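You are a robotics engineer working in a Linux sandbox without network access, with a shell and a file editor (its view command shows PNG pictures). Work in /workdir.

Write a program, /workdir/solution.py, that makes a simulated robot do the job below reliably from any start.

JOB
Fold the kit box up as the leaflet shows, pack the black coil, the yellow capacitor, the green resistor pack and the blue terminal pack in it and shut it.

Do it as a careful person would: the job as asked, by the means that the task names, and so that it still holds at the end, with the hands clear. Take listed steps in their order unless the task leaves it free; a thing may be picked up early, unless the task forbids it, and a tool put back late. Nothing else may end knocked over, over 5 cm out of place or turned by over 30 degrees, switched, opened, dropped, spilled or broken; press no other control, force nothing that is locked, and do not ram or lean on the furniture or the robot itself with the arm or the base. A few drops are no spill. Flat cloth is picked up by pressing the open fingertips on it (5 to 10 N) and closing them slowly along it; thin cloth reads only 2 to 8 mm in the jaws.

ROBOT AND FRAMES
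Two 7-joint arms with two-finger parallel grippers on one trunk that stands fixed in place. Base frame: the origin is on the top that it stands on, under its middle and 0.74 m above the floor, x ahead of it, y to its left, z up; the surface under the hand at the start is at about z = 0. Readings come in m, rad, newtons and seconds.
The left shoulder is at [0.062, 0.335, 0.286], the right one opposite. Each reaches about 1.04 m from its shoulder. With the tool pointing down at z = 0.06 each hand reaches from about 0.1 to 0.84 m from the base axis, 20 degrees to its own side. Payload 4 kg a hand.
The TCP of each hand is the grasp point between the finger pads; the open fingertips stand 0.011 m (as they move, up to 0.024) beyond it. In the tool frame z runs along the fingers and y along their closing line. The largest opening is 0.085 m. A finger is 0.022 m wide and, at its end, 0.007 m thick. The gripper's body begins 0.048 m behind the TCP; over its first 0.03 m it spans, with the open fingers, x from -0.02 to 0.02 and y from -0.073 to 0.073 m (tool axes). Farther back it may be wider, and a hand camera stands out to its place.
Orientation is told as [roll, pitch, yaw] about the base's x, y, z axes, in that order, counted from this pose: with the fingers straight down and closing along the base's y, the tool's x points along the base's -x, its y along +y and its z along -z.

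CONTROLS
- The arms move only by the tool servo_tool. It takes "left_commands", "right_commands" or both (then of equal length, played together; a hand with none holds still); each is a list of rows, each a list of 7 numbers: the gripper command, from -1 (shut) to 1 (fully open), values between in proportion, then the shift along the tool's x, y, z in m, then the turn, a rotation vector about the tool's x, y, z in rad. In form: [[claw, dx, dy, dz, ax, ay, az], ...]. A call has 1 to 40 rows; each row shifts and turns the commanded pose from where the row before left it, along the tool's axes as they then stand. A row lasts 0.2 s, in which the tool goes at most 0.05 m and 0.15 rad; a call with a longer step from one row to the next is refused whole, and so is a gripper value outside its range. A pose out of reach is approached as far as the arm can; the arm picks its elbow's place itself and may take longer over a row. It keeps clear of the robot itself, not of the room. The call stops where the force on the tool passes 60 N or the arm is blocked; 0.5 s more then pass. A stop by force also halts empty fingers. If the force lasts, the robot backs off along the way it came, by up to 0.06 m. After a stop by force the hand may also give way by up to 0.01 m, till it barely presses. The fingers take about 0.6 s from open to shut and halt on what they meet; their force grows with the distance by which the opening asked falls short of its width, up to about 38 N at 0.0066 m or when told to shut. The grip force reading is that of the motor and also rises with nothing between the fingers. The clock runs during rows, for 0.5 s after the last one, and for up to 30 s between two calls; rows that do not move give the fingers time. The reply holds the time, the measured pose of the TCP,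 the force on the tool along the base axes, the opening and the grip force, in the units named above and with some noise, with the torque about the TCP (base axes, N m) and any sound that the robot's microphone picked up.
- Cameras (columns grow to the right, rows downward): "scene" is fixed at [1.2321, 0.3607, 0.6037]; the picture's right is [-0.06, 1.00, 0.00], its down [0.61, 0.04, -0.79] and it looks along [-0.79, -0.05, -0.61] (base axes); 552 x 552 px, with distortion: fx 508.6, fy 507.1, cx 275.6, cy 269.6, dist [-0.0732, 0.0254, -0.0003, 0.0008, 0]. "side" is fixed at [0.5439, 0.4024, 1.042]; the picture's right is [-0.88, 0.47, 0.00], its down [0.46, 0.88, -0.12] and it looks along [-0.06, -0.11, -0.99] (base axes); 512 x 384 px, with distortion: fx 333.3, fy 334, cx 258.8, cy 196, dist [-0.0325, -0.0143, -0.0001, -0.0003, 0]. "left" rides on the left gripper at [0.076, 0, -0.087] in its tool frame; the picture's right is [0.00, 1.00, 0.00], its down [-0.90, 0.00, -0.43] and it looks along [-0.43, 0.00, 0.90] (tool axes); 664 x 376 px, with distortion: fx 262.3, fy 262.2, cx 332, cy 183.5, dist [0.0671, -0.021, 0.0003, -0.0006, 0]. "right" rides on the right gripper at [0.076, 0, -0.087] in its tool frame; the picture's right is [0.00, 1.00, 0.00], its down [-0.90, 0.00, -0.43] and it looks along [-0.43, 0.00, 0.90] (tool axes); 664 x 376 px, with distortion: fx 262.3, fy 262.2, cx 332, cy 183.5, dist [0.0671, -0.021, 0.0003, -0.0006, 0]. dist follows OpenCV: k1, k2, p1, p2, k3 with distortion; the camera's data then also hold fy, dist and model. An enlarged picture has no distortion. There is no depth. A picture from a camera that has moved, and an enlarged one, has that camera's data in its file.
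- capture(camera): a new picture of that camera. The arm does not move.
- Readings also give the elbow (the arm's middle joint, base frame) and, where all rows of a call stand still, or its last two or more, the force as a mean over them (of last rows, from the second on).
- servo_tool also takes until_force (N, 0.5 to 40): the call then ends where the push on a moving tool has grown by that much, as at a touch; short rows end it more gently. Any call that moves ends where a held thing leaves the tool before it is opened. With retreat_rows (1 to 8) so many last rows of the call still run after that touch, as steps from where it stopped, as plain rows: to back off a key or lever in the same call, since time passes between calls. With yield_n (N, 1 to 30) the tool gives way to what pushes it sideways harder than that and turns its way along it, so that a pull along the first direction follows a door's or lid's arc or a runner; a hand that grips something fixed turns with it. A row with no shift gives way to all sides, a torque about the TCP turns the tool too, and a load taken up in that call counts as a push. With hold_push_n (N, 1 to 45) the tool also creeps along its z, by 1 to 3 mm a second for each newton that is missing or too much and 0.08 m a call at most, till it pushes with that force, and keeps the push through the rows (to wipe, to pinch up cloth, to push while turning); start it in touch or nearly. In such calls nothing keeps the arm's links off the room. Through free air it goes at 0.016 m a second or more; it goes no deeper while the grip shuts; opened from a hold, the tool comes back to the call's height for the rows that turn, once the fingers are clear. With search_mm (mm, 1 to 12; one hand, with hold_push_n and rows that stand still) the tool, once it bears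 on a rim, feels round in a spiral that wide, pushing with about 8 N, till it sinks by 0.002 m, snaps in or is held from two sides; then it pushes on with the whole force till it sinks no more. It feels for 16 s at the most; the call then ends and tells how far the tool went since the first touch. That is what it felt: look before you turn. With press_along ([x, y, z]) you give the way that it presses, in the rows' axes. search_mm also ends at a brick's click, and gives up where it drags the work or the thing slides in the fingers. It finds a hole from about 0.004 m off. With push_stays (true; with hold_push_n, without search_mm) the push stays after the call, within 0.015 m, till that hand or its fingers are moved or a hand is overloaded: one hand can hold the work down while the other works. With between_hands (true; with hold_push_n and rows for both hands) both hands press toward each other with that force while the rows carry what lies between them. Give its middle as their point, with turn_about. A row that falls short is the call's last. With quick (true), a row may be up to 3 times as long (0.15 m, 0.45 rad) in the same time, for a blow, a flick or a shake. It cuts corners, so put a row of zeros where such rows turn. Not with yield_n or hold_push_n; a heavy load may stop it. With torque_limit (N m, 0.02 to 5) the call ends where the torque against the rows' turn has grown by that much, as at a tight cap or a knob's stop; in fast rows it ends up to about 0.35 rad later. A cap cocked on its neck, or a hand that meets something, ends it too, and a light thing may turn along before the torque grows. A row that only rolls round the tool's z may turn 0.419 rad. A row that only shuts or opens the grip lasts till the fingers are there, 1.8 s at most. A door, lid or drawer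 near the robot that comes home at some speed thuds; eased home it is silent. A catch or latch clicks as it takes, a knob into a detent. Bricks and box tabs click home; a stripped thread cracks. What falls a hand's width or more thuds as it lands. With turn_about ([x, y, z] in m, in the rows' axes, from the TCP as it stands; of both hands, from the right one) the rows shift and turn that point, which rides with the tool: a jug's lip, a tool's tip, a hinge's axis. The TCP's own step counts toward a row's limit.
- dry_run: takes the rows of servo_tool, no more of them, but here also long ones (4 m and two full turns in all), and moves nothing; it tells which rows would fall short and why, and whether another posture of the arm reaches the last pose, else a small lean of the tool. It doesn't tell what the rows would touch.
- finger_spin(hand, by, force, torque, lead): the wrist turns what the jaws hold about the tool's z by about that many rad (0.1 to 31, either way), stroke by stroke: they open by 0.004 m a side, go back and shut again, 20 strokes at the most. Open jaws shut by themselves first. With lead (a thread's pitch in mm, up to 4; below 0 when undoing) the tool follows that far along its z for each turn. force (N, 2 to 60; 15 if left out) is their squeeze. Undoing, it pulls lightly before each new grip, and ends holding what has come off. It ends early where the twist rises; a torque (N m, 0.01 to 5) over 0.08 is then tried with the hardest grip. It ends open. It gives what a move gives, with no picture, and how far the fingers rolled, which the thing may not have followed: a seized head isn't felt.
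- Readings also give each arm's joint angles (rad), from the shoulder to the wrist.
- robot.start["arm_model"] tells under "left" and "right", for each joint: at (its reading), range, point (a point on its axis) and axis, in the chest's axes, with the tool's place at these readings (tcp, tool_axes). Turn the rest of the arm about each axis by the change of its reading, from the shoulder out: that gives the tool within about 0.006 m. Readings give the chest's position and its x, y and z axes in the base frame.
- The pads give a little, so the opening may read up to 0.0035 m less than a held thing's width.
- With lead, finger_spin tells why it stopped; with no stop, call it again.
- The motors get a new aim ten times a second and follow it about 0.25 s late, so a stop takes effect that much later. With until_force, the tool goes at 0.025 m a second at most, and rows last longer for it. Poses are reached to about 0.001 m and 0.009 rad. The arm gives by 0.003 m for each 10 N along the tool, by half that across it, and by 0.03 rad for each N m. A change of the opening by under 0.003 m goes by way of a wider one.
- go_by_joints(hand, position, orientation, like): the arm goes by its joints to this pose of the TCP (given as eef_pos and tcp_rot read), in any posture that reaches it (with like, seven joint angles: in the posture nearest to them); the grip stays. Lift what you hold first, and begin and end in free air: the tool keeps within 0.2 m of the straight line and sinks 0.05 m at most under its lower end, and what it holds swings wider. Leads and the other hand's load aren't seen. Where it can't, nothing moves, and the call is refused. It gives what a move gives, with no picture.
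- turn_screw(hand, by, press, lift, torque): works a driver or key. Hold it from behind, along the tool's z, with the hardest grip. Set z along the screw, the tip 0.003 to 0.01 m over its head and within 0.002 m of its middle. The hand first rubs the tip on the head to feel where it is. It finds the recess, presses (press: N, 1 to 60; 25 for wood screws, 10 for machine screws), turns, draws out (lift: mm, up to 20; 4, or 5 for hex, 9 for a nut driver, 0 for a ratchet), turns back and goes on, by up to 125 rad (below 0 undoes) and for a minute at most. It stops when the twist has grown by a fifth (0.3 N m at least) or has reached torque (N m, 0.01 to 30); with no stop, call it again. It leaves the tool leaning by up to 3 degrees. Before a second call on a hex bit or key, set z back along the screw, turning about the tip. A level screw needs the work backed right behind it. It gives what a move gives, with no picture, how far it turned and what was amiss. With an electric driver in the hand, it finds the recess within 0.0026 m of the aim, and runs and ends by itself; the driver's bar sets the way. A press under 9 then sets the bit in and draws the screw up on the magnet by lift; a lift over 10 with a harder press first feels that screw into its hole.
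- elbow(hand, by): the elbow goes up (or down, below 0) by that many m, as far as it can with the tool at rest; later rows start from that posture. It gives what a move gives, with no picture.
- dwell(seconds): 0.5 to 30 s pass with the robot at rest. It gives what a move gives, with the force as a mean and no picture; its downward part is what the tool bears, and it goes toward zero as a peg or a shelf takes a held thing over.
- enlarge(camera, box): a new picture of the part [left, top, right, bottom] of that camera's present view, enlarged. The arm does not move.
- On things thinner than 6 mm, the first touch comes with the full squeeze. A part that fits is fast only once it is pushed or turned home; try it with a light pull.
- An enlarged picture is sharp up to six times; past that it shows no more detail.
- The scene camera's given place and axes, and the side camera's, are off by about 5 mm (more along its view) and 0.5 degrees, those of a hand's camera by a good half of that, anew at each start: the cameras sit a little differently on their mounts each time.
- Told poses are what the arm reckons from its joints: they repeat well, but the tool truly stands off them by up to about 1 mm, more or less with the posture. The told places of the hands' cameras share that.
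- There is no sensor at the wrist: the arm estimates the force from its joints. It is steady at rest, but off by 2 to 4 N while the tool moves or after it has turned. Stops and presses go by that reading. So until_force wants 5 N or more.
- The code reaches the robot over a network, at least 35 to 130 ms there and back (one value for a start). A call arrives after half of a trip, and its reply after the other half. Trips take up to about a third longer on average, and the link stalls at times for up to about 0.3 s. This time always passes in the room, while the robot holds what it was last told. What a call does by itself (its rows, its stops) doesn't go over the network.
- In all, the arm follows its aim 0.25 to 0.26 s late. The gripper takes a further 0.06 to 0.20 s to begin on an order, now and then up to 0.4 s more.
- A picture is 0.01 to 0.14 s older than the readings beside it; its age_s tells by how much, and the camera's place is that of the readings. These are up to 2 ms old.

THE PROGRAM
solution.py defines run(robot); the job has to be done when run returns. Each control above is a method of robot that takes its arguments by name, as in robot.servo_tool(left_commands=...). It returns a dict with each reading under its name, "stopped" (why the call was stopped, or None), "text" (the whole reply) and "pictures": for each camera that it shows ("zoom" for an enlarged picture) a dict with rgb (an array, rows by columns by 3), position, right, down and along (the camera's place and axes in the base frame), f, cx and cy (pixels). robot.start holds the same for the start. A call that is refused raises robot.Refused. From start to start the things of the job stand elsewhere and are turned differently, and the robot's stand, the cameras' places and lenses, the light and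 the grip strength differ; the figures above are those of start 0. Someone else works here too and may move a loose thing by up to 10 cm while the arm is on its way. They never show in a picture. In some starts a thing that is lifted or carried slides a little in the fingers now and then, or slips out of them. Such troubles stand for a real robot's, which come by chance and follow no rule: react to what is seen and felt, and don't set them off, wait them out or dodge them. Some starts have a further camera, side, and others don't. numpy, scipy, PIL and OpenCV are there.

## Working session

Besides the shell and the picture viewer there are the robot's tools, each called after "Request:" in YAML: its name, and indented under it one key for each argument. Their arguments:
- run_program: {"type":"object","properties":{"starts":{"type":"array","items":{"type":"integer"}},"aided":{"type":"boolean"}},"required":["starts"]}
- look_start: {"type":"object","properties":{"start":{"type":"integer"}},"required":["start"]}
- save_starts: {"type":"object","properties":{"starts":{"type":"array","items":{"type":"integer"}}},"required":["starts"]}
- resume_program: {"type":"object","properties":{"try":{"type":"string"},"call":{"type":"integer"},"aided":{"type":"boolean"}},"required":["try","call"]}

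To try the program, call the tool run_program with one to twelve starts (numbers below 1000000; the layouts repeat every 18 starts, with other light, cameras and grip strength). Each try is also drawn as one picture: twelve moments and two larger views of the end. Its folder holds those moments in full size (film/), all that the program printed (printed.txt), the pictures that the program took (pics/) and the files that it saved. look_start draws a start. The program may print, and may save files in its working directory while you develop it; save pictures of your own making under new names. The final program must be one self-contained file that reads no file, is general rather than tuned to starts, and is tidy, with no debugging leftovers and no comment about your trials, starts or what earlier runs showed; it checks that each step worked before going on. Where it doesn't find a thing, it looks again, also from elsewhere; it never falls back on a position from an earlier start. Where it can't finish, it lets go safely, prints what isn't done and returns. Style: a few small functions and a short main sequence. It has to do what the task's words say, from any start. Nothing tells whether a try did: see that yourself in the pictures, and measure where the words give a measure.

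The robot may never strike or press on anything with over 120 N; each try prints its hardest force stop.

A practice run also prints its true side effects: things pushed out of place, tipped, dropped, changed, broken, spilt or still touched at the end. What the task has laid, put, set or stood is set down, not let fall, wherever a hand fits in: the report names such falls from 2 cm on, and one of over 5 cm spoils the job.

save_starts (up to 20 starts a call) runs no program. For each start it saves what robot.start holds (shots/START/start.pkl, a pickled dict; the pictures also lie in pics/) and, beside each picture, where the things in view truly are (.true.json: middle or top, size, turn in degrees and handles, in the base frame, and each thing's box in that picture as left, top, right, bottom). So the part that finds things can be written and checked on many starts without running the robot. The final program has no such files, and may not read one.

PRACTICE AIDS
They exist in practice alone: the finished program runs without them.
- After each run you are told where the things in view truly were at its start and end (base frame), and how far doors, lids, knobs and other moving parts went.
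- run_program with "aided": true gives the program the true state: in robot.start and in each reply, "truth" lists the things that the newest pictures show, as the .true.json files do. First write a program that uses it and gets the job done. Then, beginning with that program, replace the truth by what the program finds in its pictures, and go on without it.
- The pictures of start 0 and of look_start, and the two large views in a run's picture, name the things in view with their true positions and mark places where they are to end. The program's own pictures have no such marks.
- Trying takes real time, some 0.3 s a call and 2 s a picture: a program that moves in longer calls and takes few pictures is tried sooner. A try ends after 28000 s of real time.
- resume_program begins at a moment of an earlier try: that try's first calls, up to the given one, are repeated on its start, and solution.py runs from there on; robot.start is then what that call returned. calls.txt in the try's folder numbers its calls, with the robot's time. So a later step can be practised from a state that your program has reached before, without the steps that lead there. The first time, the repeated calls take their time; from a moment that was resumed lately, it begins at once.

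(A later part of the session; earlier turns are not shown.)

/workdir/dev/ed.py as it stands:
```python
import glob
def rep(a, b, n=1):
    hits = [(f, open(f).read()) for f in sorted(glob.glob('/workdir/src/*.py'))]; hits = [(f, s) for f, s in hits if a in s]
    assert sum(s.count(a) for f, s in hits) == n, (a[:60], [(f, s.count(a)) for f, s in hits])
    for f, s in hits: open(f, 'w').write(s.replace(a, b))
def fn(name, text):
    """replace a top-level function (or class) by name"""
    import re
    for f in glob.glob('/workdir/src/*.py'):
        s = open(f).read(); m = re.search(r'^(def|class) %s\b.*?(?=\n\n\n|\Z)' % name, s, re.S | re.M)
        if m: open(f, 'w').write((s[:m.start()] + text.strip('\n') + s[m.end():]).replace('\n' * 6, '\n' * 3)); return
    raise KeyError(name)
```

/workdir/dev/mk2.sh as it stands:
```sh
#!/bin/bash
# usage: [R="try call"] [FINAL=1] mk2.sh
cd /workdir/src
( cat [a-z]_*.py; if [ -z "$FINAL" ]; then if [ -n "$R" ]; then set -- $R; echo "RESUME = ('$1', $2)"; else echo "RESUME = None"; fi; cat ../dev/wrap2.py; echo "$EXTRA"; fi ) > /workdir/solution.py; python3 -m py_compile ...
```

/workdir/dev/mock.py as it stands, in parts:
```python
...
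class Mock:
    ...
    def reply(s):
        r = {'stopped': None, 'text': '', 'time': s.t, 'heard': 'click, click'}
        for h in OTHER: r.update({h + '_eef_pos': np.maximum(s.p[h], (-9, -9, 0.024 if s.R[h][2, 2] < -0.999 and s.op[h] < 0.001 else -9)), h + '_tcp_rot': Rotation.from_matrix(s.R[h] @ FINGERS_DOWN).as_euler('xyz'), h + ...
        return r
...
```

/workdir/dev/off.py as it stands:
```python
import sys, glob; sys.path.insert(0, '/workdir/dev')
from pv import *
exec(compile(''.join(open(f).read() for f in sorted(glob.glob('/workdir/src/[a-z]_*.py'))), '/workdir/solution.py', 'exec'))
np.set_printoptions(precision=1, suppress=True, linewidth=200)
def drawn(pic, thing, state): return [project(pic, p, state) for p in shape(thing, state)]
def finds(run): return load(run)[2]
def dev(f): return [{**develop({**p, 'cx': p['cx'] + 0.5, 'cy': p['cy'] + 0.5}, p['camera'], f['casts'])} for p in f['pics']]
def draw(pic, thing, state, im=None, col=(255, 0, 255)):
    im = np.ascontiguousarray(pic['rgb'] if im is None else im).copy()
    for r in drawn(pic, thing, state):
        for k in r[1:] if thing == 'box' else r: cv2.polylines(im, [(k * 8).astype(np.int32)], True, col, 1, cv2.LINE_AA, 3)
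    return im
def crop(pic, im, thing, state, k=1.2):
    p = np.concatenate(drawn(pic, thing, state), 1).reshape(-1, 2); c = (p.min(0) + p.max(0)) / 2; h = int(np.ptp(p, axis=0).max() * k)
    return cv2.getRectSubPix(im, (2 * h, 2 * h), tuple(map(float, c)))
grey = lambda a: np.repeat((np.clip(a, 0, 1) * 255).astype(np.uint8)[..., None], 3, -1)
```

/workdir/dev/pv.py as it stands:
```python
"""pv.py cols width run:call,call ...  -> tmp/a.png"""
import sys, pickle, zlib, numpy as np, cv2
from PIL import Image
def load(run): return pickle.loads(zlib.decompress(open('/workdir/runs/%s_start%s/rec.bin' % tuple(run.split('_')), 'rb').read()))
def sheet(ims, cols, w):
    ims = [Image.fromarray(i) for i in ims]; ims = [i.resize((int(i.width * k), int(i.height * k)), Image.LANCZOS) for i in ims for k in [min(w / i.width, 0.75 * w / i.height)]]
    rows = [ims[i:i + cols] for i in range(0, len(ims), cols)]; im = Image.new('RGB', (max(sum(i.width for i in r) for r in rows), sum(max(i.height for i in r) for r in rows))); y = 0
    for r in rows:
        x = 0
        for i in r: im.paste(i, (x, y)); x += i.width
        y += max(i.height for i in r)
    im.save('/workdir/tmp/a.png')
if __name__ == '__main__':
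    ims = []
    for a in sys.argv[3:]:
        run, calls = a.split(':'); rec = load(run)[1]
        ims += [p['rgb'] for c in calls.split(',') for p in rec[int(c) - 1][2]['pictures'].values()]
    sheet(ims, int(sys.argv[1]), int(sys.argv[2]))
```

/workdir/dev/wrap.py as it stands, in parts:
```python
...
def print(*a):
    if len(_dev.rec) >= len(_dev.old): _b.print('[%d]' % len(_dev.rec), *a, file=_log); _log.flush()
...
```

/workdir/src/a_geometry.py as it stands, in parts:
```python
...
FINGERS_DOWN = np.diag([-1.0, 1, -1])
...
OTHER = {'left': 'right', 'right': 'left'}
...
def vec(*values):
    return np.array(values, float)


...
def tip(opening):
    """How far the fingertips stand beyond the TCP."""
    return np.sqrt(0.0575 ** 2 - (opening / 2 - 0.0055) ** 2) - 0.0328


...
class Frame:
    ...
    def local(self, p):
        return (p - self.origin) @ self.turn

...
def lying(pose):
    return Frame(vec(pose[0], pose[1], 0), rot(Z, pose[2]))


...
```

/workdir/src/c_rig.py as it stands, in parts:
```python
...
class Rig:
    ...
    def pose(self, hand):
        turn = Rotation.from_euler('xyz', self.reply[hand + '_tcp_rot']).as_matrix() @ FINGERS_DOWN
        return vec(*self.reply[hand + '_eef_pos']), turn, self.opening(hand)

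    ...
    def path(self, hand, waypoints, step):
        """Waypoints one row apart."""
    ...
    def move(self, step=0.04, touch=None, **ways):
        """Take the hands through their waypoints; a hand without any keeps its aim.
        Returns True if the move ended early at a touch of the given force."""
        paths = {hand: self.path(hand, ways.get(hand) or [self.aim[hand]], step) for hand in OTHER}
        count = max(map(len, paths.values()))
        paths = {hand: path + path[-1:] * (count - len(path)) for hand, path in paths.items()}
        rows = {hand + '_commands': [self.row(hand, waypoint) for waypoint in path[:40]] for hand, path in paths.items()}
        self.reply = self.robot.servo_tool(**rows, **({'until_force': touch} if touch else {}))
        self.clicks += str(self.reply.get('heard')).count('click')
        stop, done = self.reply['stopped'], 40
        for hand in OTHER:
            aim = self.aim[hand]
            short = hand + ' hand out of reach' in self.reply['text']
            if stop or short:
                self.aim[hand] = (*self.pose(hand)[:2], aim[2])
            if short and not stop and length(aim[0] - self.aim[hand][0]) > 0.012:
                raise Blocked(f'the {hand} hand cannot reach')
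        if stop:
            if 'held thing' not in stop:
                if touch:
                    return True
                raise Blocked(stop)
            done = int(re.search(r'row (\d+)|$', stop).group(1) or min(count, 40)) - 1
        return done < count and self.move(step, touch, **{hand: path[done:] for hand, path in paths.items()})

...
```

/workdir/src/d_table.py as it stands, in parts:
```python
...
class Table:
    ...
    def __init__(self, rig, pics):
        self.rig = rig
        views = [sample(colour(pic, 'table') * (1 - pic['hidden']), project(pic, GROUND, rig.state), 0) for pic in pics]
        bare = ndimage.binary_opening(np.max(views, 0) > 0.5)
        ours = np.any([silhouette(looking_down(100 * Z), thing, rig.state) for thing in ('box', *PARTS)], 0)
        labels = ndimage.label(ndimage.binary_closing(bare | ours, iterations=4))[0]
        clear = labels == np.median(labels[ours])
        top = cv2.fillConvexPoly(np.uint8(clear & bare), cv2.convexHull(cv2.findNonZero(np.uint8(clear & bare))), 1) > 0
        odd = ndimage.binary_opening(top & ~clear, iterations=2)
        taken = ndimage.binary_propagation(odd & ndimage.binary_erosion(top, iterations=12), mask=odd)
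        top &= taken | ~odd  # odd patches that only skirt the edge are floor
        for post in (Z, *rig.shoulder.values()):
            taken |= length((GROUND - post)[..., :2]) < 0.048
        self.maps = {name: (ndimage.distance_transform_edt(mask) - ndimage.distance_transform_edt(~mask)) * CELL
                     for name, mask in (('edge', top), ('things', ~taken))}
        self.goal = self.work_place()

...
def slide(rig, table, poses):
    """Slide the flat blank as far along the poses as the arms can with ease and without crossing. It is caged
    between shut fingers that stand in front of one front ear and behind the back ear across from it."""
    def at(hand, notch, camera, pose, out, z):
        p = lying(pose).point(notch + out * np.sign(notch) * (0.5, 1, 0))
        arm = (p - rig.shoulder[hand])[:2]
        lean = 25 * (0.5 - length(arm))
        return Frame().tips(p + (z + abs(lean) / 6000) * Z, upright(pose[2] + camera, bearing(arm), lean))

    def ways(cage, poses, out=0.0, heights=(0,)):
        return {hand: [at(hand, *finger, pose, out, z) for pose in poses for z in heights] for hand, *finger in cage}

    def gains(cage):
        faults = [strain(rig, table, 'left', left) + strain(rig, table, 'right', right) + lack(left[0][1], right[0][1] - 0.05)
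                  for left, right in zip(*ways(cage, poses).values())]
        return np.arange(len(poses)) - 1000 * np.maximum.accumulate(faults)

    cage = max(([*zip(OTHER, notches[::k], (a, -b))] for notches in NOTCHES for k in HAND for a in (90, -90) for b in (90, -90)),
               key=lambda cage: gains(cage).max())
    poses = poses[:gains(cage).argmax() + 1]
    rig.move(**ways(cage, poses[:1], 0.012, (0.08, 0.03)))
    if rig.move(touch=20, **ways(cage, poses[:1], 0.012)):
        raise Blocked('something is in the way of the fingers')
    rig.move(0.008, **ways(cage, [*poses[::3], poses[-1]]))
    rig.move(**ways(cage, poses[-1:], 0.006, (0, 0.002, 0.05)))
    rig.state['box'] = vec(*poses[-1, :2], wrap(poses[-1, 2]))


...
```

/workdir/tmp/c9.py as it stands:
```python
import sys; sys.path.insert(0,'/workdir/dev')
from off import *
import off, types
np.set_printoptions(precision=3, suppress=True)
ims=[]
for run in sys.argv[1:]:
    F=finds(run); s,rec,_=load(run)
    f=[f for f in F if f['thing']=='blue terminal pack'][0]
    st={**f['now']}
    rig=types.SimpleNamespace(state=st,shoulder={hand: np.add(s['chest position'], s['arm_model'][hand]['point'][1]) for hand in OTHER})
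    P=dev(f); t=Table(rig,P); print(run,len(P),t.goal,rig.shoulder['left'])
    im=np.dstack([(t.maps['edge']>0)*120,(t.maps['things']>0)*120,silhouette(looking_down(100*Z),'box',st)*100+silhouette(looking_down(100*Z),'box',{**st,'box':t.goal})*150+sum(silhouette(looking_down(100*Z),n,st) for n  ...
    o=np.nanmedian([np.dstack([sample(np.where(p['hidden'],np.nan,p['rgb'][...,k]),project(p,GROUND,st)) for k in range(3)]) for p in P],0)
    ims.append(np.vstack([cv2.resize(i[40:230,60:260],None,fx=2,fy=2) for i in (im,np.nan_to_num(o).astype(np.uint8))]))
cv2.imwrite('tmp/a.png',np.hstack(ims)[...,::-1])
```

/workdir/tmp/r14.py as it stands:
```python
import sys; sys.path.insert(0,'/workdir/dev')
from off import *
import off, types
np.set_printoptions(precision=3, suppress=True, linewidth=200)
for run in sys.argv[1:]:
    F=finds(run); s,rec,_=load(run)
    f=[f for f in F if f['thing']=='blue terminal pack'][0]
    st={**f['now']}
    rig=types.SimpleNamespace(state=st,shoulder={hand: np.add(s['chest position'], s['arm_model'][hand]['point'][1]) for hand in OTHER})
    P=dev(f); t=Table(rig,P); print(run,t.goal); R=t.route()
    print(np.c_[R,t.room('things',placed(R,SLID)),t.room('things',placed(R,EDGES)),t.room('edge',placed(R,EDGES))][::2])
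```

Request:
run_program:
  starts: [86,208,201,216]
  aided: true

```text
start 86: the program ran to its end; ended at 143 s after 68 calls; force stops 0; side effects: none; picture: runs/051_start86/film.png
truly, at the start (base frame, m): kit box middle [0.225, 0.102, 0.002], turned -4.0 degrees; black coil middle [0.195, -0.278, 0.011], turned 140.0 degrees; kit box inside top [0.225, 0.104, 0.003], turned -4.0 degrees; yellow capacitor middle [0.032, -0.225, 0.011], turned -174.0 degrees; green resistor pack middle [0.287, -0.277, 0.009], turned -53.0 degrees; blue terminal pack middle [0.049, -0.144, 0.011], turned -24.0 degrees; kit box right front ear middle [0.329, -0.023, 0.002], turned to -0.0 degrees (shut 90.0, open 0.0); kit box right side middle [0.337, 0.094, 0.002], turned to 0.0 degrees (shut 90.0, open 0.0); kit box wall top middle [0.215, -0.044, 0.002], turned to -0.0 degrees (shut 90.0, open 0.0); kit box front wall middle [0.217, -0.015, 0.002], turned to -0.0 degrees (shut 90.0, open 0.0); kit box inner wall middle [0.213, -0.072, 0.002], turned to 0.0 degrees (shut 90.0, open 0.0); kit box right back ear middle [0.344, 0.211, 0.002], turned to 0.0 degrees (shut 90.0, open 0.0); kit box left front ear middle [0.105, -0.008, 0.002], turned to -0.0 degrees (shut 90.0, open 0.0); kit box back wall middle [0.233, 0.219, 0.002], turned to -0.0 degrees (shut 90.0, open 0.0); kit box left side middle [0.113, 0.109, 0.002], turned to 0.0 degrees (shut 90.0, open 0.0)
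truly, at the end (base frame, m): kit box middle [0.304, 0.024, 0.002], turned 51.0 degrees; black coil middle [0.195, -0.278, 0.011], turned 140.0 degrees; kit box inside top [0.303, 0.025, 0.003], turned 51.0 degrees; yellow capacitor middle [0.032, -0.225, 0.011], turned -174.0 degrees; green resistor pack middle [0.331, -0.406, 0.009], turned -59.0 degrees; blue terminal pack middle [0.049, -0.144, 0.011], turned -24.0 degrees; kit box left front ear middle [0.324, -0.137, 0.002], turned to 0.0 degrees (shut 90.0, open 0.0); kit box right side middle [0.375, 0.111, 0.002], turned to -0.0 degrees (shut 90.0, open 0.0); kit box front wall middle [0.395, -0.05, 0.002], turned to 0.0 degrees (shut 90.0, open 0.0); kit box left side middle [0.233, -0.063, 0.002], turned to 0.0 degrees (shut 90.0, open 0.0); kit box right back ear middle [0.285, 0.185, 0.002], turned to -0.0 degrees (shut 90.0, open 0.0); kit box wall top middle [0.417, -0.068, 0.002], turned to -0.0 degrees (shut 90.0, open 0.0); kit box inner wall middle [0.439, -0.086, 0.002], turned to 0.0 degrees (shut 90.0, open 0.0); kit box right front ear middle [0.466, 0.037, 0.002], turned to 0.0 degrees (shut 90.0, open 0.0); kit box back wall middle [0.213, 0.098, 0.002], turned to 0.0 degrees (shut 90.0, open 0.0); kit box right lid wing middle [0.188, 0.25, 0.002], turned to -0.0 degrees (shut 90.0, open 0.0)
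truly, parts that move: kit box right front ear turns from 90 (shut) to 0 (open) degrees: -0 at the start, -0 to -0 on the way, 0 at the end; kit box right side turns from 90 (shut) to 0 (open) degrees: 0 at the start, 0 to 0 on the way, -0 at the end; kit box wall top turns from 90 (shut) to 0 (open) degrees: -0 at the start, -0 to -0 on the way, -0 at the end; kit box front wall turns from 90 (shut) to 0 (open) degrees: -0 at the start, -0 to -0 on the way, 0 at the end; kit box inner wall turns from 90 (shut) to 0 (open) degrees: 0 at the start, 0 to 0 on the way, 0 at the end; kit box right back ear turns from 90 (shut) to 0 (open) degrees: 0 at the start, -0.1 to 0 on the way, -0 at the end; kit box left front ear turns from 90 (shut) to 0 (open) degrees: -0 at the start, -0 to -0 on the way, 0 at the end; kit box back wall turns from 90 (shut) to 0 (open) degrees: -0 at the start, -0 to -0 on the way, 0 at the end

start 208: the program ran to its end; ended at 167 s after 81 calls; force stops 0; side effects: none; picture: runs/051_start208/film.png
truly, at the start (base frame, m): kit box middle [0.361, 0.112, 0.002], turned -72.0 degrees; black coil middle [0.572, 0.338, 0.011], turned 161.0 degrees; kit box inside top [0.362, 0.112, 0.003], turned -72.0 degrees; yellow capacitor middle [0.795, 0.232, 0.011], turned -164.0 degrees; green resistor pack middle [0.812, 0.023, 0.009], turned 164.0 degrees; blue terminal pack middle [0.712, 0.323, 0.011], turned 0.0 degrees; leaflet middle [0.419, -0.223, 0.133], turned 173.0 degrees; kit box left back ear middle [0.437, 0.254, 0.002], turned to 0.0 degrees (shut 90.0, open 0.0); kit box right side middle [0.395, 0.005, 0.002], turned to 0.0 degrees (shut 90.0, open 0.0); kit box left lid wing middle [0.55, 0.281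, 0.002], turned to 0.0 degrees (shut 90.0, open 0.0); kit box right front ear middle [0.284, -0.031, 0.002], turned to -0.0 degrees (shut 90.0, open 0.0); kit box right back ear middle [0.506, 0.042, 0.002], turned to 0.0 degrees (shut 90.0, open 0.0); kit box left side middle [0.326, 0.218, 0.002], turned to 0.0 degrees (shut 90.0, open 0.0); kit box front wall middle [0.249, 0.075, 0.002], turned to -0.0 degrees (shut 90.0, open 0.0); kit box wall top middle [0.222, 0.066, 0.002], turned to -0.0 degrees (shut 90.0, open 0.0); kit box inner wall middle [0.195, 0.058, 0.002], turned to 0.0 degrees (shut 90.0, open 0.0)
truly, at the end (base frame, m): kit box middle [0.436, 0.159, 0.002], turned 85.0 degrees; black coil middle [0.825, 0.331, 0.011], turned 168.0 degrees; kit box inside top [0.434, 0.16, 0.003], turned 85.0 degrees; yellow capacitor middle [0.795, 0.232, 0.011], turned -164.0 degrees; green resistor pack middle [0.812, 0.023, 0.009], turned 164.0 degrees; blue terminal pack middle [0.796, 0.136, 0.011], turned 0.0 degrees; kit box left side middle [0.426, 0.048, 0.002], turned to -0.1 degrees (shut 90.0, open 0.0); kit box right side middle [0.446, 0.271, 0.002], turned to 0.0 degrees (shut 90.0, open 0.0); kit box left front ear middle [0.543, 0.037, 0.002], turned to 0.1 degrees (shut 90.0, open 0.0); kit box right front ear middle [0.563, 0.261, 0.002], turned to 0.1 degrees (shut 90.0, open 0.0); kit box right back ear middle [0.33, 0.281, 0.002], turned to 0.1 degrees (shut 90.0, open 0.0); kit box left back ear middle [0.31, 0.058, 0.002], turned to -0.1 degrees (shut 90.0, open 0.0); kit box front wall middle [0.553, 0.149, 0.002], turned to 0.0 degrees (shut 90.0, open 0.0); kit box back wall middle [0.319, 0.17, 0.002], turned to -0.1 degrees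 (shut 90.0, open 0.0); kit box wall top middle [0.582, 0.146, 0.002], turned to -0.1 degrees (shut 90.0, open 0.0); kit box inner wall middle [0.61, 0.144, 0.002], turned to 0.1 degrees (shut 90.0, open 0.0)
truly, parts that move: kit box left back ear turns from 90 (shut) to 0 (open) degrees: 0 at the start, -0.1 to 0.4 on the way, -0.1 at the end; kit box right side turns from 90 (shut) to 0 (open) degrees: 0 at the start, 0 to 0.2 on the way, 0 at the end; kit box left lid wing turns from 90 (shut) to 0 (open) degrees: 0 at the start, 0 to 0.2 on the way, 0.2 at the end; kit box right front ear turns from 90 (shut) to 0 (open) degrees: -0 at the start, -0 to 0.1 on the way, 0.1 at the end; kit box right back ear turns from 90 (shut) to 0 (open) degrees: 0 at the start, 0 to 0.1 on the way, 0.1 at the end; kit box left side turns from 90 (shut) to 0 (open) degrees: 0 at the start, -0.1 to 0.2 on the way, -0.1 at the end; kit box front wall turns from 90 (shut) to 0 (open) degrees: -0 at the start, -0 to 0.2 on the way, 0 at the end; kit box wall top turns from 90 (shut) to 0 (open) degrees: -0 at the start, -0.1 to 0.2 on the way, -0.1 at the end

start 201: the program ran to its end; ended at 87 s after 49 calls; force stops 0; side effects: none; picture: runs/051_start201/film.png
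truly, at the start (base frame, m): kit box middle [0.424, 0.256, 0.002], turned 94.0 degrees; black coil middle [0.76, 0.326, 0.011], turned 74.0 degrees; kit box inside top [0.423, 0.256, 0.003], turned 94.0 degrees; yellow capacitor middle [0.835, 0.236, 0.011], turned 94.0 degrees; green resistor pack middle [0.581, 0.018, 0.009], turned 162.0 degrees; blue terminal pack middle [0.763, 0.163, 0.011], turned 13.0 degrees; leaflet middle [0.372, -0.17, 0.133], turned -165.0 degrees; kit box right side middle [0.416, 0.368, 0.002], turned to 0.0 degrees (shut 90.0, open 0.0); kit box left back ear middle [0.316, 0.135, 0.002], turned to 0.0 degrees (shut 90.0, open 0.0); kit box right front ear middle [0.533, 0.376, 0.002], turned to -0.0 degrees (shut 90.0, open 0.0); kit box left side middle [0.433, 0.144, 0.002], turned to 0.0 degrees (shut 90.0, open 0.0); kit box right back ear middle [0.299, 0.359, 0.002], turned to 0.0 degrees (shut 90.0, open 0.0); kit box front wall middle [0.541, 0.265, 0.002], turned to -0.0 degrees (shut 90.0, open 0.0); kit box back wall middle [0.307, 0.247, 0.002], turned to -0.0 degrees (shut 90.0, open 0.0); kit box wall top middle [0.57, 0.267, 0.002], turned to -0.0 degrees (shut 90.0, open 0.0); kit box inner wall middle [0.598, 0.269, 0.002], turned to 0.0 degrees (shut 90.0, open 0.0)
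truly, at the end (base frame, m): kit box middle [0.444, 0.175, 0.002], turned 84.0 degrees; black coil middle [0.76, 0.326, 0.011], turned 74.0 degrees; kit box inside top [0.442, 0.175, 0.003], turned 84.0 degrees; yellow capacitor middle [0.835, 0.236, 0.011], turned 94.0 degrees; green resistor pack middle [0.675, -0.013, 0.009], turned 166.0 degrees; blue terminal pack middle [0.763, 0.163, 0.011], turned 13.0 degrees; kit box right side middle [0.455, 0.286, 0.002], turned to 0.0 degrees (shut 90.0, open 0.0); kit box left side middle [0.433, 0.063, 0.002], turned to -0.0 degrees (shut 90.0, open 0.0); kit box left front ear middle [0.55, 0.052, 0.002], turned to 0.0 degrees (shut 90.0, open 0.0); kit box right front ear middle [0.572, 0.275, 0.002], turned to 0.0 degrees (shut 90.0, open 0.0); kit box right back ear middle [0.339, 0.298, 0.002], turned to 0.0 degrees (shut 90.0, open 0.0); kit box left back ear middle [0.317, 0.075, 0.002], turned to -0.0 degrees (shut 90.0, open 0.0); leaflet middle [0.372, -0.17, 0.133], turned -165.0 degrees; kit box front wall middle [0.561, 0.163, 0.002], turned to 0.0 degrees (shut 90.0, open 0.0); kit box back wall middle [0.327, 0.186, 0.002], turned to -0.0 degrees (shut 90.0, open 0.0); kit box wall top middle [0.59, 0.16, 0.002], turned to -0.1 degrees (shut 90.0, open 0.0)
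truly, parts that move: kit box right side turns from 90 (shut) to 0 (open) degrees: 0 at the start, 0 to 0 on the way, 0 at the end; kit box left back ear turns from 90 (shut) to 0 (open) degrees: 0 at the start, 0 to 0 on the way, -0 at the end; kit box right front ear turns from 90 (shut) to 0 (open) degrees: -0 at the start, -0 to -0 on the way, 0 at the end; kit box left side turns from 90 (shut) to 0 (open) degrees: 0 at the start, 0 to 0 on the way, -0 at the end; kit box right back ear turns from 90 (shut) to 0 (open) degrees: 0 at the start, 0 to 0 on the way, 0 at the end; kit box front wall turns from 90 (shut) to 0 (open) degrees: -0 at the start, -0 to -0 on the way, 0 at the end; kit box back wall turns from 90 (shut) to 0 (open) degrees: -0 at the start, -0 to -0 on the way, -0 at the end; kit box wall top turns from 90 (shut) to 0 (open) degrees: -0 at the start, -0.1 to -0 on the way, -0.1 at the end

start 216: the program ran to its end; ended at 95 s after 49 calls; force stops 0; side effects: none; picture: runs/051_start216/film.png
truly, at the start (base frame, m): kit box middle [0.441, 0.256, 0.002], turned 79.0 degrees; black coil middle [0.754, 0.173, 0.011], turned 13.0 degrees; kit box inside top [0.439, 0.256, 0.003], turned 79.0 degrees; yellow capacitor middle [0.563, 0.056, 0.011], turned 18.0 degrees; green resistor pack middle [0.832, 0.217, 0.009], turned -118.0 degrees; blue terminal pack middle [0.732, 0.311, 0.011], turned -125.0 degrees; leaflet middle [0.285, -0.081, 0.133], turned 171.0 degrees; kit box right side middle [0.461, 0.366, 0.002], turned to -0.0 degrees (shut 90.0, open 0.0); kit box right front ear middle [0.577, 0.344, 0.002], turned to -0.0 degrees (shut 90.0, open 0.0); kit box right back ear middle [0.346, 0.387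, 0.002], turned to 0.0 degrees (shut 90.0, open 0.0); kit box left side middle [0.42, 0.146, 0.002], turned to 0.0 degrees (shut 90.0, open 0.0); kit box left back ear middle [0.305, 0.167, 0.002], turned to 0.0 degrees (shut 90.0, open 0.0); kit box front wall middle [0.556, 0.234, 0.002], turned to -0.0 degrees (shut 90.0, open 0.0); kit box back wall middle [0.325, 0.277, 0.002], turned to -0.0 degrees (shut 90.0, open 0.0); kit box left front ear middle [0.536, 0.124, 0.002], turned to -0.0 degrees (shut 90.0, open 0.0); kit box wall top middle [0.584, 0.229, 0.002], turned to -0.0 degrees (shut 90.0, open 0.0)
truly, at the end (base frame, m): kit box middle [0.469, 0.202, 0.002], turned 86.0 degrees; black coil middle [0.754, 0.173, 0.011], turned 13.0 degrees; kit box inside top [0.468, 0.203, 0.003], turned 86.0 degrees; yellow capacitor middle [0.615, -0.015, 0.011], turned 13.0 degrees; green resistor pack middle [0.832, 0.217, 0.009], turned -118.0 degrees; blue terminal pack middle [0.732, 0.311, 0.011], turned -125.0 degrees; kit box left side middle [0.461, 0.091, 0.002], turned to -0.0 degrees (shut 90.0, open 0.0); kit box right side middle [0.478, 0.314, 0.002], turned to 0.0 degrees (shut 90.0, open 0.0); kit box left front ear middle [0.578, 0.082, 0.002], turned to 0.0 degrees (shut 90.0, open 0.0); kit box left back ear middle [0.344, 0.1, 0.002], turned to 0.0 degrees (shut 90.0, open 0.0); kit box right back ear middle [0.362, 0.323, 0.002], turned to 0.0 degrees (shut 90.0, open 0.0); kit box right front ear middle [0.595, 0.305, 0.002], turned to 0.1 degrees (shut 90.0, open 0.0); leaflet middle [0.285, -0.081, 0.133], turned 171.0 degrees; kit box front wall middle [0.586, 0.193, 0.002], turned to -0.0 degrees (shut 90.0, open 0.0); kit box back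 wall middle [0.353, 0.211, 0.002], turned to 0.0 degrees (shut 90.0, open 0.0); kit box wall top middle [0.615, 0.191, 0.002], turned to 0.0 degrees (shut 90.0, open 0.0)
truly, parts that move: kit box right side turns from 90 (shut) to 0 (open) degrees: -0 at the start, -0 to -0 on the way, 0 at the end; kit box right front ear turns from 90 (shut) to 0 (open) degrees: -0 at the start, -0 to 0.1 on the way, 0.1 at the end; kit box right back ear turns from 90 (shut) to 0 (open) degrees: 0 at the start, 0 to 0 on the way, 0 at the end; kit box left side turns from 90 (shut) to 0 (open) degrees: 0 at the start, -0.2 to 0 on the way, -0 at the end; kit box left back ear turns from 90 (shut) to 0 (open) degrees: 0 at the start, 0 to 0 on the way, 0 at the end; kit box front wall turns from 90 (shut) to 0 (open) degrees: -0 at the start, -0 to -0 on the way, -0 at the end; kit box back wall turns from 90 (shut) to 0 (open) degrees: -0 at the start, -0 to -0 on the way, 0 at the end; kit box left front ear turns from 90 (shut) to 0 (open) degrees: -0 at the start, -0 to -0 on the way, 0 at the end
```

```bash
cd /workdir && python3 tmp/c9.py 051_86 051_208 051_201 051_216 2>/dev/null; for r in 051_start86 051_start208 051_start201 051_start216; do echo $r; grep -E "slide:|STOP" runs/$r/log.txt | cut -c1-170; done; python3 tmp/r14.py 051_86 2>&1 | tail -1
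```

```text
051_86 5 [  0.31   0.01 -36.  ] [0.063 0.334 0.286]
051_208 5 [ 0.44  0.16 -4.  ] [0.056 0.333 0.286]
051_201 5 [ 0.45  0.17 -4.  ] [0.056 0.333 0.286]
051_216 5 [ 0.47  0.2  -4.  ] [0.061 0.335 0.286]
051_start86
[41] 83s slide:20 L0 F-0,1,1 R0 F-2,4,4 | 
[42] 85s slide:21 L0 F0,-0,-1 R0 F1,-1,-0 | 
[43] 94s slide:23 L0 F2,-0,4 R0 F0,-3,-0 | box(236,30,2 y-61 t0)
[44] 96s slide:23 L0 F2,-0,4 R0 F1,-2,-1 | 
[45] 98s slide:24 L0 F0,-1,-3 R0 F2,-1,-2 | box(236,35,2 y-61 t0)
[51] 109s slide:20 L0 F-1,-0,-0 R0 F1,0,0 | 
[52] 111s slide:21 L0 F1,-2,0 R0 F-0,-1,1 | 
[53] 118s slide:23 L0 F-0,-2,2 R0 F-0,-1,3 | box(264,20,2 y-50 t0)
[54] 119s slide:24 L0 F0,-1,-4 R0 F2,-1,-2 | 
[60] 130s slide:20 L0 F-1,-1,-3 R0 F1,0,-1 | 
[61] 132s slide:21 L0 F1,0,3 R0 F2,-0,2 | 
[62] 136s slide:23 L0 F-3,-1,7 R0 F-2,-2,3 | box(304,20,2 y-39 t0)
[63] 138s slide:24 L0 F-1,1,3 R0 F1,-2,-2 | box(304,24,2 y-39 t0)
051_start208
[44] 77s slide:20 L0 F2,0,1 R0 F-1,0,0 | 
[45] 79s slide:21 L0 F-0,-0,0 R0 F-0,-0,-1 | 
[46] 87s slide:23 L0 F0,4,7 R0 F-0,-1,-1 | box(356,55,2 y-115 t0)
[47] 93s slide:23 L0 F-2,4,6 R0 F0,-1,0 | box(358,36,2 y-113 t0)
[48] 95s slide:24 L0 F-1,-1,0 R0 F1,-1,-2 | 
[54] 105s slide:20 L0 F-2,-0,-1 R0 F-0,-0,-2 | 
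[55] 107s slide:21 L0 F2,1,2 R0 F1,-1,2 | 
[56] 115s slide:23 L0 F5,1,6 R0 F-3,1,7 | box(453,103,2 y-65 t0)
[57] 120s slide:23 L0 F3,2,6 R0 F-2,-3,7 | box(454,133,2 y-41 t0)
[58] 122s slide:24 L0 F3,2,1 R0 F2,-0,2 | 
[64] 134s slide:20 L0 F4,0,0 R0 F1,-1,2 | 
[65] 136s slide:21 L0 F-2,1,1 R0 F2,-2,-0 | 
[66] 142s slide:23 L0 F-1,0,5 R0 F-2,2,-2 | box(444,156,2 y-16 t0)
[67] 144s slide:24 L0 F-2,1,1 R0 F-0,1,0 | box(446,159,2 y-15 t0)
[73] 155s slide:20 L0 F-0,0,1 R0 F-0,1,0 | 
[74] 157s slide:21 L0 F-3,-0,0 R0 F-2,1,2 | 
[75] 160s slide:23 L0 F-2,-0,-0 R0 F-2,4,4 | box(438,164,2 y-5 t0)
[76] 161s slide:24 L0 F-1,-1,-1 R0 F-1,1,-1 | box(436,159,2 y-5 t0)
051_start201
[32] 64s slide:20 L0 F3,1,-2 R0 F0,-1,-1 | 
[33] 66s slide:21 L0 F-2,1,-0 R0 F-0,1,0 | 
[34] 71s slide:23 L0 F-2,2,4 R0 F-0,0,0 | box(437,198,2 y-6 t0)
[35] 72s slide:24 L0 F-1,-0,-1 R0 F-0,2,-0 | box(440,200,2 y-5 t0)
[41] 78s slide:20 L0 F-2,1,-2 R0 F-1,1,1 | 
[42] 80s slide:21 L0 F2,-0,2 R0 F1,-0,0 | 
[43] 83s slide:23 L0 F-1,-1,1 R0 F0,1,3 | box(445,177,2 y-6 t0)
[44] 84s slide:24 L0 F2,-3,0 R0 F2,-1,-1 | 
051_start216
[32] 63s slide:20 L0 F-2,0,1 R0 F-0,-0,-0 | 
[33] 64s slide:21 L0 F1,0,-2 R0 F1,-1,1 | 
[34] 69s slide:23 L0 F3,0,2 R0 F-0,2,5 | box(460,214,2 y-9 t0)
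[35] 70s slide:24 L0 F1,0,0 R0 F1,2,1 | 
[41] 82s slide:20 L0 F2,1,-0 R0 F-1,1,2 | 
[42] 84s slide:21 L0 F0,-2,2 R0 F2,0,1 | 
[43] 87s slide:23 L0 F-0,-1,0 R0 F1,-3,-3 | box(469,202,2 y-4 t0)
[44] 89s slide:24 L0 F-0,-2,-1 R0 F1,-1,-2 | 
NameError: name 'EDGES' is not defined
```

```bash
cd /workdir && cat > tmp/fl.py <<'E'
import sys; sys.path.insert(0,'/workdir/dev')
from off import *
np.set_printoptions(precision=1, suppress=True, linewidth=200)
s,rec,_=load(sys.argv[1])
for n in range(int(sys.argv[2]),int(sys.argv[3])+1):
    name,kw,r=rec[n-1]
    if name!='servo_tool': continue
    T={t['name'].replace('kit box ',''):t for t in r.get('truth',[])}
    if 'kit box' not in T: print(n,'no truth'); continue
    t=T['kit box']; c=vec(*t['centre'][:2]); ref = {'left side': -90, 'right side': 90, 'front wall': 0, 'back wall': 180}
    zs = sum(complex(*(vec(*T[k]['pivot'][:2]) - c)) * np.exp(-1j * np.radians(a)) for k, a in ref.items() if k in T) + 0.1 * np.exp(1j * np.radians(t['yaw'] - 90))
    B=lying((*c,np.degrees(np.angle(zs)))); o=[]
    for h in OTHER:
        R=Rotation.from_euler('xyz', r[h+'_tcp_rot']).as_matrix()@FINGERS_DOWN
        o+= [B.local(vec(*r[h+'_eef_pos'])+R[:,2]*tip(r[h+'_opening']))*1000, vec(*r[h+'_contact_force'])]
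    print(n,c*1000,'%.1f'%np.degrees(np.angle(zs)),*o)
E
python3 tmp/fl.py 051_201 32 44; python3 tmp/fl.py 051_216 32 44; python3 tmp/fl.py 051_208 44 76;  python3 tmp/fl.py 051_86 41 63
```

```text
32 [424. 256.] 4.3 [164.3 107.2  31.2] [ 2.8  1.1 -1.6] [-159.1 -133.2   31. ] [ 0.2 -0.6 -1.3]
33 [424. 256.] 4.3 [164.  106.5   0.9] [-2.   1.4 -0.1] [-158.9 -133.8    0.8] [-0.5  0.6  0.2]
34 [437. 198.] -5.7 [167.6  73.7   2.8] [-2.   1.8  4.2] [-135.4 -152.2    0.8] [-0.1  0.3  0.2]
35 [440. 200.] -5.2 [168.   76.4  51.4] [-0.9 -0.1 -1.4] [-142.2 -159.2   51.3] [-0.4  2.5 -0.4]
36 [440. 200.] -5.2 [ 10.5  90.5 200.7] [-1.5  0.  -1.7] [  15.3 -149.8  200.4] [-0.1  1.2  0.5]
41 [440. 200.] -5.2 [163.8 107.4  29.7] [-2.1  1.  -1.6] [-159.6 -133.2   31. ] [-1.3  1.4  0.9]
42 [440. 200.] -5.2 [163.6 106.8   0.6] [ 1.9 -0.5  2.3] [-159.6 -132.7    0.8] [ 1.1 -0.3  0. ]
43 [445. 177.] -6.0 [156.7  96.3   0.4] [-1.2 -1.1  1.2] [-146.  -131.8    1.9] [0.2 0.8 2.8]
44 [444. 175.] -5.7 [161.1 103.6  51.5] [ 1.6 -2.9  0.3] [-148.  -135.4   51.4] [ 2.  -1.  -0.8]
32 [441. 256.] -10.7 [161.1 109.5  29.8] [-2.1  0.5  1.1] [-160.3 -131.5   30.5] [-0.2 -0.1 -0.3]
33 [441. 256.] -10.7 [161.1 109.7  -0.5] [ 1.4  0.4 -1.8] [-159.9 -131.5   -0.2] [ 1.2 -0.9  0.6]
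34 [460. 214.] -9.0 [157.7  97.    0.6] [2.7 0.1 1.8] [-132.2 -143.7    2.4] [-0.3  2.1  5.4]
35 [459. 212.] -9.0 [161.  105.8  50.9] [1.4 0.1 0.4] [-135.  -149.2   50. ] [1.1 2.4 0.6]
36 [459. 212.] -9.0 [  2.8 109.6 200.3] [ 1.1 -0.5  1.2] [  22.1 -129.4  200.4] [-0.2 -1.2  0.6]
41 [459. 212.] -9.0 [161.6 108.3  29.9] [ 2.1  1.1 -0.4] [-158.9 -133.5   29. ] [-0.7  1.3  1.6]
42 [459. 212.] -9.0 [160.9 108.   -0.3] [ 0.1 -1.6  2.2] [-159.2 -133.6   -0.2] [1.6 0.  1.2]
43 [469. 202.] -4.3 [154.6  94.4  -0.4] [-0.5 -0.8  0.1] [-152.8 -122.4   -0.2] [ 1.1 -2.9 -2.8]
44 [469. 202.] -4.2 [158.1 100.9  49.6] [-0.2 -2.  -0.6] [-156.5 -128.6   48.6] [ 0.9 -0.9 -1.9]
44 [361. 111.] -162.1 [-159.5 -130.6   30. ] [1.5 0.2 1.3] [162.7 109.1  30.9] [-0.8  0.3  0.4]
45 [361. 111.] -162.1 [-160.1 -130.8    0.9] [-0.1 -0.2  0.1] [162.7 109.1   0.8] [-0.4 -0.2 -1.1]
46 [356.  55.] -115.2 [ -59.5 -132.1    2.4] [0.3 3.5 6.7] [ 18.2 201.9   0.3] [-0.4 -1.3 -0.6]
47 [358.  36.] -113.1 [  -8.7 -109.3    2.6] [-2.   3.5  5.8] [-189.6  223.1    0.8] [ 0.5 -0.7  0.3]
48 [356.  36.] -112.7 [  -4.5 -109.7   51.5] [-1.2 -0.8  0. ] [-194.   229.7   50.3] [ 0.9 -1.4 -1.6]
49 [356.  36.] -112.8 [-228.4   36.1  200. ] [-0.2  0.7  0.1] [  6.   87.5 200.8] [0.  0.3 1.1]
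54 [356.  36.] -112.7 [-158.8  133.    29.9] [-2.5 -0.4 -0.8] [ 163.6 -107.7   30.9] [-0.2 -0.5 -1.8]
55 [356.  36.] -112.7 [-159.   133.2   -0.2] [2.5 1.1 2.5] [ 163.3 -107.5    0.9] [ 1.3 -0.8  1.7]
56 [453. 103.] -64.9 [-202.1   59.     2.6] [4.9 1.2 6.5] [157.2 -39.5   2.2] [-2.6  0.6  6.7]
57 [454. 133.] -40.7 [-226.6   16.     2.4] [2.8 2.4 6.3] [156.6  25.9   2.6] [-1.9 -3.2  7. ]
58 [454. 133.] -40.7 [-231.3   18.8   51.2] [3.3 1.8 0.7] [160.   23.8  50.5] [ 1.5 -0.3  2.2]
59 [454. 133.] -40.7 [-100.4  107.4  199.8] [1.7 0.7 0.9] [ 44.  -85.5 199.9] [-0.4 -0.3 -0.1]
64 [454. 133.] -40.7 [163.6 106.1  29.9] [3.8 0.3 0.5] [-158.4 -133.7   30.5] [ 0.7 -0.8  1.6]
65 [454. 133.] -40.7 [163.7 106.3  -0.1] [-2.2  0.7  0.6] [-158.6 -133.8    0.7] [ 1.6 -1.5 -0.1]
66 [444. 156.] -16.1 [127.3 128.4   2.4] [-1.   0.1  4.9] [-130.8 -147.1    1.2] [-1.7  2.4 -1.9]
67 [446. 159.] -15.3 [128.  130.5  50. ] [-1.8  0.9  0.8] [-135.6 -156.    51.8] [-0.1  1.   0. ]
68 [446. 159.] -15.3 [-29.6 116.9 200.3] [-1.3  0.8  1.1] [  17.7 -117.2  201.7] [ 0.1 -1.3  0.5]
73 [446. 159.] -15.3 [162.  105.5  30.1] [-0.2  0.5  1. ] [-159.4 -134.9   29.4] [-0.2  0.6  0.1]
74 [446. 159.] -15.3 [162.2 105.3   0.3] [-3.4 -0.5  0.4] [-160.1 -135.4   -0.2] [-2.   1.2  2. ]
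75 [438. 164.] -5.3 [154.9  95.5  -0.2] [-1.5 -0.2 -0.4] [-150.1 -127.5    1.9] [-2.3  3.9  4.2]
76 [436. 159.] -5.2 [159.4 107.   50. ] [-0.7 -0.7 -1. ] [-151.4 -129.2   50. ] [-0.6  0.6 -0.7]
41 [225. 102.] -93.9 [-161.2  133.2   30.7] [-0.1  0.9  1.1] [ 162.9 -107.8   31.5] [-2.4  3.7  4. ]
42 [225. 102.] -93.9 [-160.6  133.1    0.5] [ 0.  -0.1 -1.1] [ 162.8 -107.3    1.3] [ 1.4 -1.3 -0.5]
43 [236.  30.] -61.3 [-136.3  100.6    2.3] [ 1.9 -0.5  3.9] [246.8 -36.    1.2] [ 0.  -2.8 -0.2]
44 [236.  30.] -61.3 [-136.4  100.6    2.3] [ 1.5 -0.1  3.8] [234.4  32.7   1. ] [ 1.3 -1.7 -1. ]
45 [236.  35.] -61.0 [-138.9  101.    50.1] [ 0.  -1.1 -3.2] [244.   24.5  50.8] [ 2.5 -1.4 -2. ]
46 [236.  35.] -60.9 [-21.1 155.2 199.2] [-1.5 -0.1 -1.1] [165.8   1.7 200.6] [ 2.1 -2.9 -3.8]
51 [236.  35.] -60.9 [-159.6  132.8   31.8] [-0.6 -0.2 -0.3] [ 161.8 -107.2   31.1] [0.6 0.1 0.2]
52 [236.  35.] -60.9 [-160.1  133.     1.4] [ 1.  -2.   0.3] [ 161.5 -108.1    1.1] [-0.3 -0.7  0.7]
53 [264.  20.] -50.0 [-141.3  107.9    2.3] [-0.1 -2.3  2.1] [210.3 -27.5   0.6] [-0.5 -1.1  2.6]
54 [265.  23.] -49.9 [-144.4  111.4   51.4] [ 0.1 -0.7 -4.2] [216.9 -35.7  50.7] [ 1.5 -0.9 -1.9]
55 [265.  23.] -49.8 [-17.9 141.  200.8] [-2.3  0.4 -1. ] [135.4 -42.4 200.1] [ 1.7 -0.4 -3.1]
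60 [265.  23.] -49.8 [-160.1  132.1   30.8] [-0.8 -0.7 -2.9] [ 161.6 -108.4   30. ] [ 0.8  0.  -0.8]
61 [265.  23.] -49.8 [-161.2  132.3    0.7] [1.4 0.1 3.3] [ 161.9 -107.9    0.9] [ 1.6 -0.4  1.7]
62 [304.  20.] -39.0 [-150.   108.5    2. ] [-2.9 -0.6  7. ] [170.1 -94.    0.8] [-2.4 -2.   3.2]
63 [304.  24.] -39.1 [-150.7  110.2   50.5] [-0.8  0.7  3. ] [ 176.  -102.6   49.9] [ 1.1 -1.6 -1.7]
```

```bash
cd /workdir/src && PYTHONPATH=../dev python3 - <<'E'
from ed import *
rep("out=0.0, heights=(0,))","out=0.0, heights=(-0.0025,))")
rep("0.006, (0, 0.002, 0.05))","0.006, (-0.001, 0.002, 0.05))")
E
cd .. && EXTRA="STEPS = {'room': (make_room,)}" dev/mk2.sh
```

```text
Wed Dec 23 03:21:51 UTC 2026
```

Request:
run_program:
  starts: [86,208]
  aided: true

```text
start 86: the program ran to its end; ended at 122 s after 59 calls; force stops 0; side effects: none; picture: runs/052_start86/film.png
truly, at the start (base frame, m): kit box middle [0.225, 0.102, 0.002], turned -4.0 degrees; black coil middle [0.195, -0.278, 0.011], turned 140.0 degrees; kit box inside top [0.225, 0.104, 0.003], turned -4.0 degrees; yellow capacitor middle [0.032, -0.225, 0.011], turned -174.0 degrees; green resistor pack middle [0.287, -0.277, 0.009], turned -53.0 degrees; blue terminal pack middle [0.049, -0.144, 0.011], turned -24.0 degrees; kit box right front ear middle [0.329, -0.023, 0.002], turned to -0.0 degrees (shut 90.0, open 0.0); kit box right side middle [0.337, 0.094, 0.002], turned to 0.0 degrees (shut 90.0, open 0.0); kit box wall top middle [0.215, -0.044, 0.002], turned to -0.0 degrees (shut 90.0, open 0.0); kit box front wall middle [0.217, -0.015, 0.002], turned to -0.0 degrees (shut 90.0, open 0.0); kit box inner wall middle [0.213, -0.072, 0.002], turned to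 0.0 degrees (shut 90.0, open 0.0); kit box right back ear middle [0.344, 0.211, 0.002], turned to 0.0 degrees (shut 90.0, open 0.0); kit box left front ear middle [0.105, -0.008, 0.002], turned to -0.0 degrees (shut 90.0, open 0.0); kit box back wall middle [0.233, 0.219, 0.002], turned to -0.0 degrees (shut 90.0, open 0.0); kit box left side middle [0.113, 0.109, 0.002], turned to 0.0 degrees (shut 90.0, open 0.0)
truly, at the end (base frame, m): kit box middle [0.302, 0.019, 0.002], turned 53.0 degrees; black coil middle [0.195, -0.278, 0.011], turned 140.0 degrees; kit box inside top [0.301, 0.02, 0.003], turned 53.0 degrees; yellow capacitor middle [0.032, -0.225, 0.011], turned -174.0 degrees; green resistor pack middle [0.331, -0.405, 0.009], turned -59.0 degrees; blue terminal pack middle [0.049, -0.144, 0.011], turned -24.0 degrees; kit box left front ear middle [0.329, -0.141, 0.002], turned to 0.1 degrees (shut 90.0, open 0.0); kit box right side middle [0.37, 0.109, 0.002], turned to -0.1 degrees (shut 90.0, open 0.0); kit box left side middle [0.235, -0.071, 0.002], turned to 0.1 degrees (shut 90.0, open 0.0); kit box front wall middle [0.396, -0.052, 0.002], turned to 0.0 degrees (shut 90.0, open 0.0); kit box right back ear middle [0.276, 0.179, 0.002], turned to -0.0 degrees (shut 90.0, open 0.0); kit box wall top middle [0.419, -0.069, 0.002], turned to -0.1 degrees (shut 90.0, open 0.0); kit box inner wall middle [0.442, -0.086, 0.002], turned to 0.1 degrees (shut 90.0, open 0.0); kit box right front ear middle [0.463, 0.038, 0.002], turned to 0.1 degrees (shut 90.0, open 0.0); kit box back wall middle [0.209, 0.09, 0.002], turned to -0.0 degrees (shut 90.0, open 0.0); kit box left back ear middle [0.142, 0.0, 0.002], turned to 0.1 degrees (shut 90.0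, open 0.0)
truly, parts that move: kit box right front ear turns from 90 (shut) to 0 (open) degrees: -0 at the start, -0 to 0.1 on the way, 0.1 at the end; kit box right side turns from 90 (shut) to 0 (open) degrees: 0 at the start, -0.1 to 0.1 on the way, -0.1 at the end; kit box wall top turns from 90 (shut) to 0 (open) degrees: -0 at the start, -0.1 to -0 on the way, -0.1 at the end; kit box front wall turns from 90 (shut) to 0 (open) degrees: -0 at the start, -0 to -0 on the way, 0 at the end; kit box inner wall turns from 90 (shut) to 0 (open) degrees: 0 at the start, 0 to 0.1 on the way, 0.1 at the end; kit box right back ear turns from 90 (shut) to 0 (open) degrees: 0 at the start, -0.3 to 0 on the way, -0 at the end; kit box left front ear turns from 90 (shut) to 0 (open) degrees: -0 at the start, -0 to 0.1 on the way, 0.1 at the end; kit box back wall turns from 90 (shut) to 0 (open) degrees: -0 at the start, -0.2 to -0 on the way, -0 at the end

start 208: the program ran to its end; ended at 140 s after 71 calls; force stops 0; side effects: none; picture: runs/052_start208/film.png
truly, at the start (base frame, m): kit box middle [0.361, 0.112, 0.002], turned -72.0 degrees; black coil middle [0.572, 0.338, 0.011], turned 161.0 degrees; kit box inside top [0.362, 0.112, 0.003], turned -72.0 degrees; yellow capacitor middle [0.795, 0.232, 0.011], turned -164.0 degrees; green resistor pack middle [0.812, 0.023, 0.009], turned 164.0 degrees; blue terminal pack middle [0.712, 0.323, 0.011], turned 0.0 degrees; leaflet middle [0.419, -0.223, 0.133], turned 173.0 degrees; kit box left back ear middle [0.437, 0.254, 0.002], turned to 0.0 degrees (shut 90.0, open 0.0); kit box right side middle [0.395, 0.005, 0.002], turned to 0.0 degrees (shut 90.0, open 0.0); kit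 box left lid wing middle [0.55, 0.281, 0.002], turned to 0.0 degrees (shut 90.0, open 0.0); kit box right front ear middle [0.284, -0.031, 0.002], turned to -0.0 degrees (shut 90.0, open 0.0); kit box right back ear middle [0.506, 0.042, 0.002], turned to 0.0 degrees (shut 90.0, open 0.0); kit box left side middle [0.326, 0.218, 0.002], turned to 0.0 degrees (shut 90.0, open 0.0); kit box front wall middle [0.249, 0.075, 0.002], turned to -0.0 degrees (shut 90.0, open 0.0); kit box wall top middle [0.222, 0.066, 0.002], turned to -0.0 degrees (shut 90.0, open 0.0); kit box inner wall middle [0.195, 0.058, 0.002], turned to 0.0 degrees (shut 90.0, open 0.0)
truly, at the end (base frame, m): kit box middle [0.44, 0.176, 0.002], turned 83.0 degrees; black coil middle [0.824, 0.331, 0.011], turned 165.0 degrees; kit box inside top [0.438, 0.176, 0.003], turned 83.0 degrees; yellow capacitor middle [0.795, 0.232, 0.011], turned -164.0 degrees; green resistor pack middle [0.812, 0.023, 0.009], turned 164.0 degrees; blue terminal pack middle [0.796, 0.135, 0.011], turned 0.0 degrees; kit box left side middle [0.427, 0.065, 0.002], turned to 0.0 degrees (shut 90.0, open 0.0); kit box right side middle [0.453, 0.288, 0.002], turned to 0.0 degrees (shut 90.0, open 0.0); kit box left front ear middle [0.544, 0.051, 0.002], turned to 0.4 degrees (shut 90.0, open 0.0); kit box right back ear middle [0.337, 0.301, 0.002], turned to 0.0 degrees (shut 90.0, open 0.0); kit box right front ear middle [0.57, 0.274, 0.002], turned to 0.0 degrees (shut 90.0, open 0.0); kit box left back ear middle [0.311, 0.078, 0.002], turned to 0.1 degrees (shut 90.0, open 0.0); kit box back wall middle [0.324, 0.19, 0.002], turned to -0.0 degrees (shut 90.0, open 0.0); kit box front wall middle [0.557,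 0.163, 0.002], turned to -0.0 degrees (shut 90.0, open 0.0); kit box wall top middle [0.585, 0.159, 0.002], turned to -0.0 degrees (shut 90.0, open 0.0); kit box inner wall middle [0.614, 0.156, 0.002], turned to 0.0 degrees (shut 90.0, open 0.0)
truly, parts that move: kit box left back ear turns from 90 (shut) to 0 (open) degrees: 0 at the start, 0 to 1.1 on the way, 0.1 at the end; kit box right side turns from 90 (shut) to 0 (open) degrees: 0 at the start, -0.1 to 0 on the way, 0 at the end; kit box left lid wing turns from 90 (shut) to 0 (open) degrees: 0 at the start, 0 to 0 on the way, -0 at the end; kit box right front ear turns from 90 (shut) to 0 (open) degrees: -0 at the start, -0 to -0 on the way, 0 at the end; kit box right back ear turns from 90 (shut) to 0 (open) degrees: 0 at the start, 0 to 0.2 on the way, 0 at the end; kit box left side turns from 90 (shut) to 0 (open) degrees: 0 at the start, -0.1 to 0 on the way, 0 at the end; kit box front wall turns from 90 (shut) to 0 (open) degrees: -0 at the start, -0 to 0.2 on the way, -0 at the end; kit box wall top turns from 90 (shut) to 0 (open) degrees: -0 at the start, -0 to 0.1 on the way, -0 at the end
```

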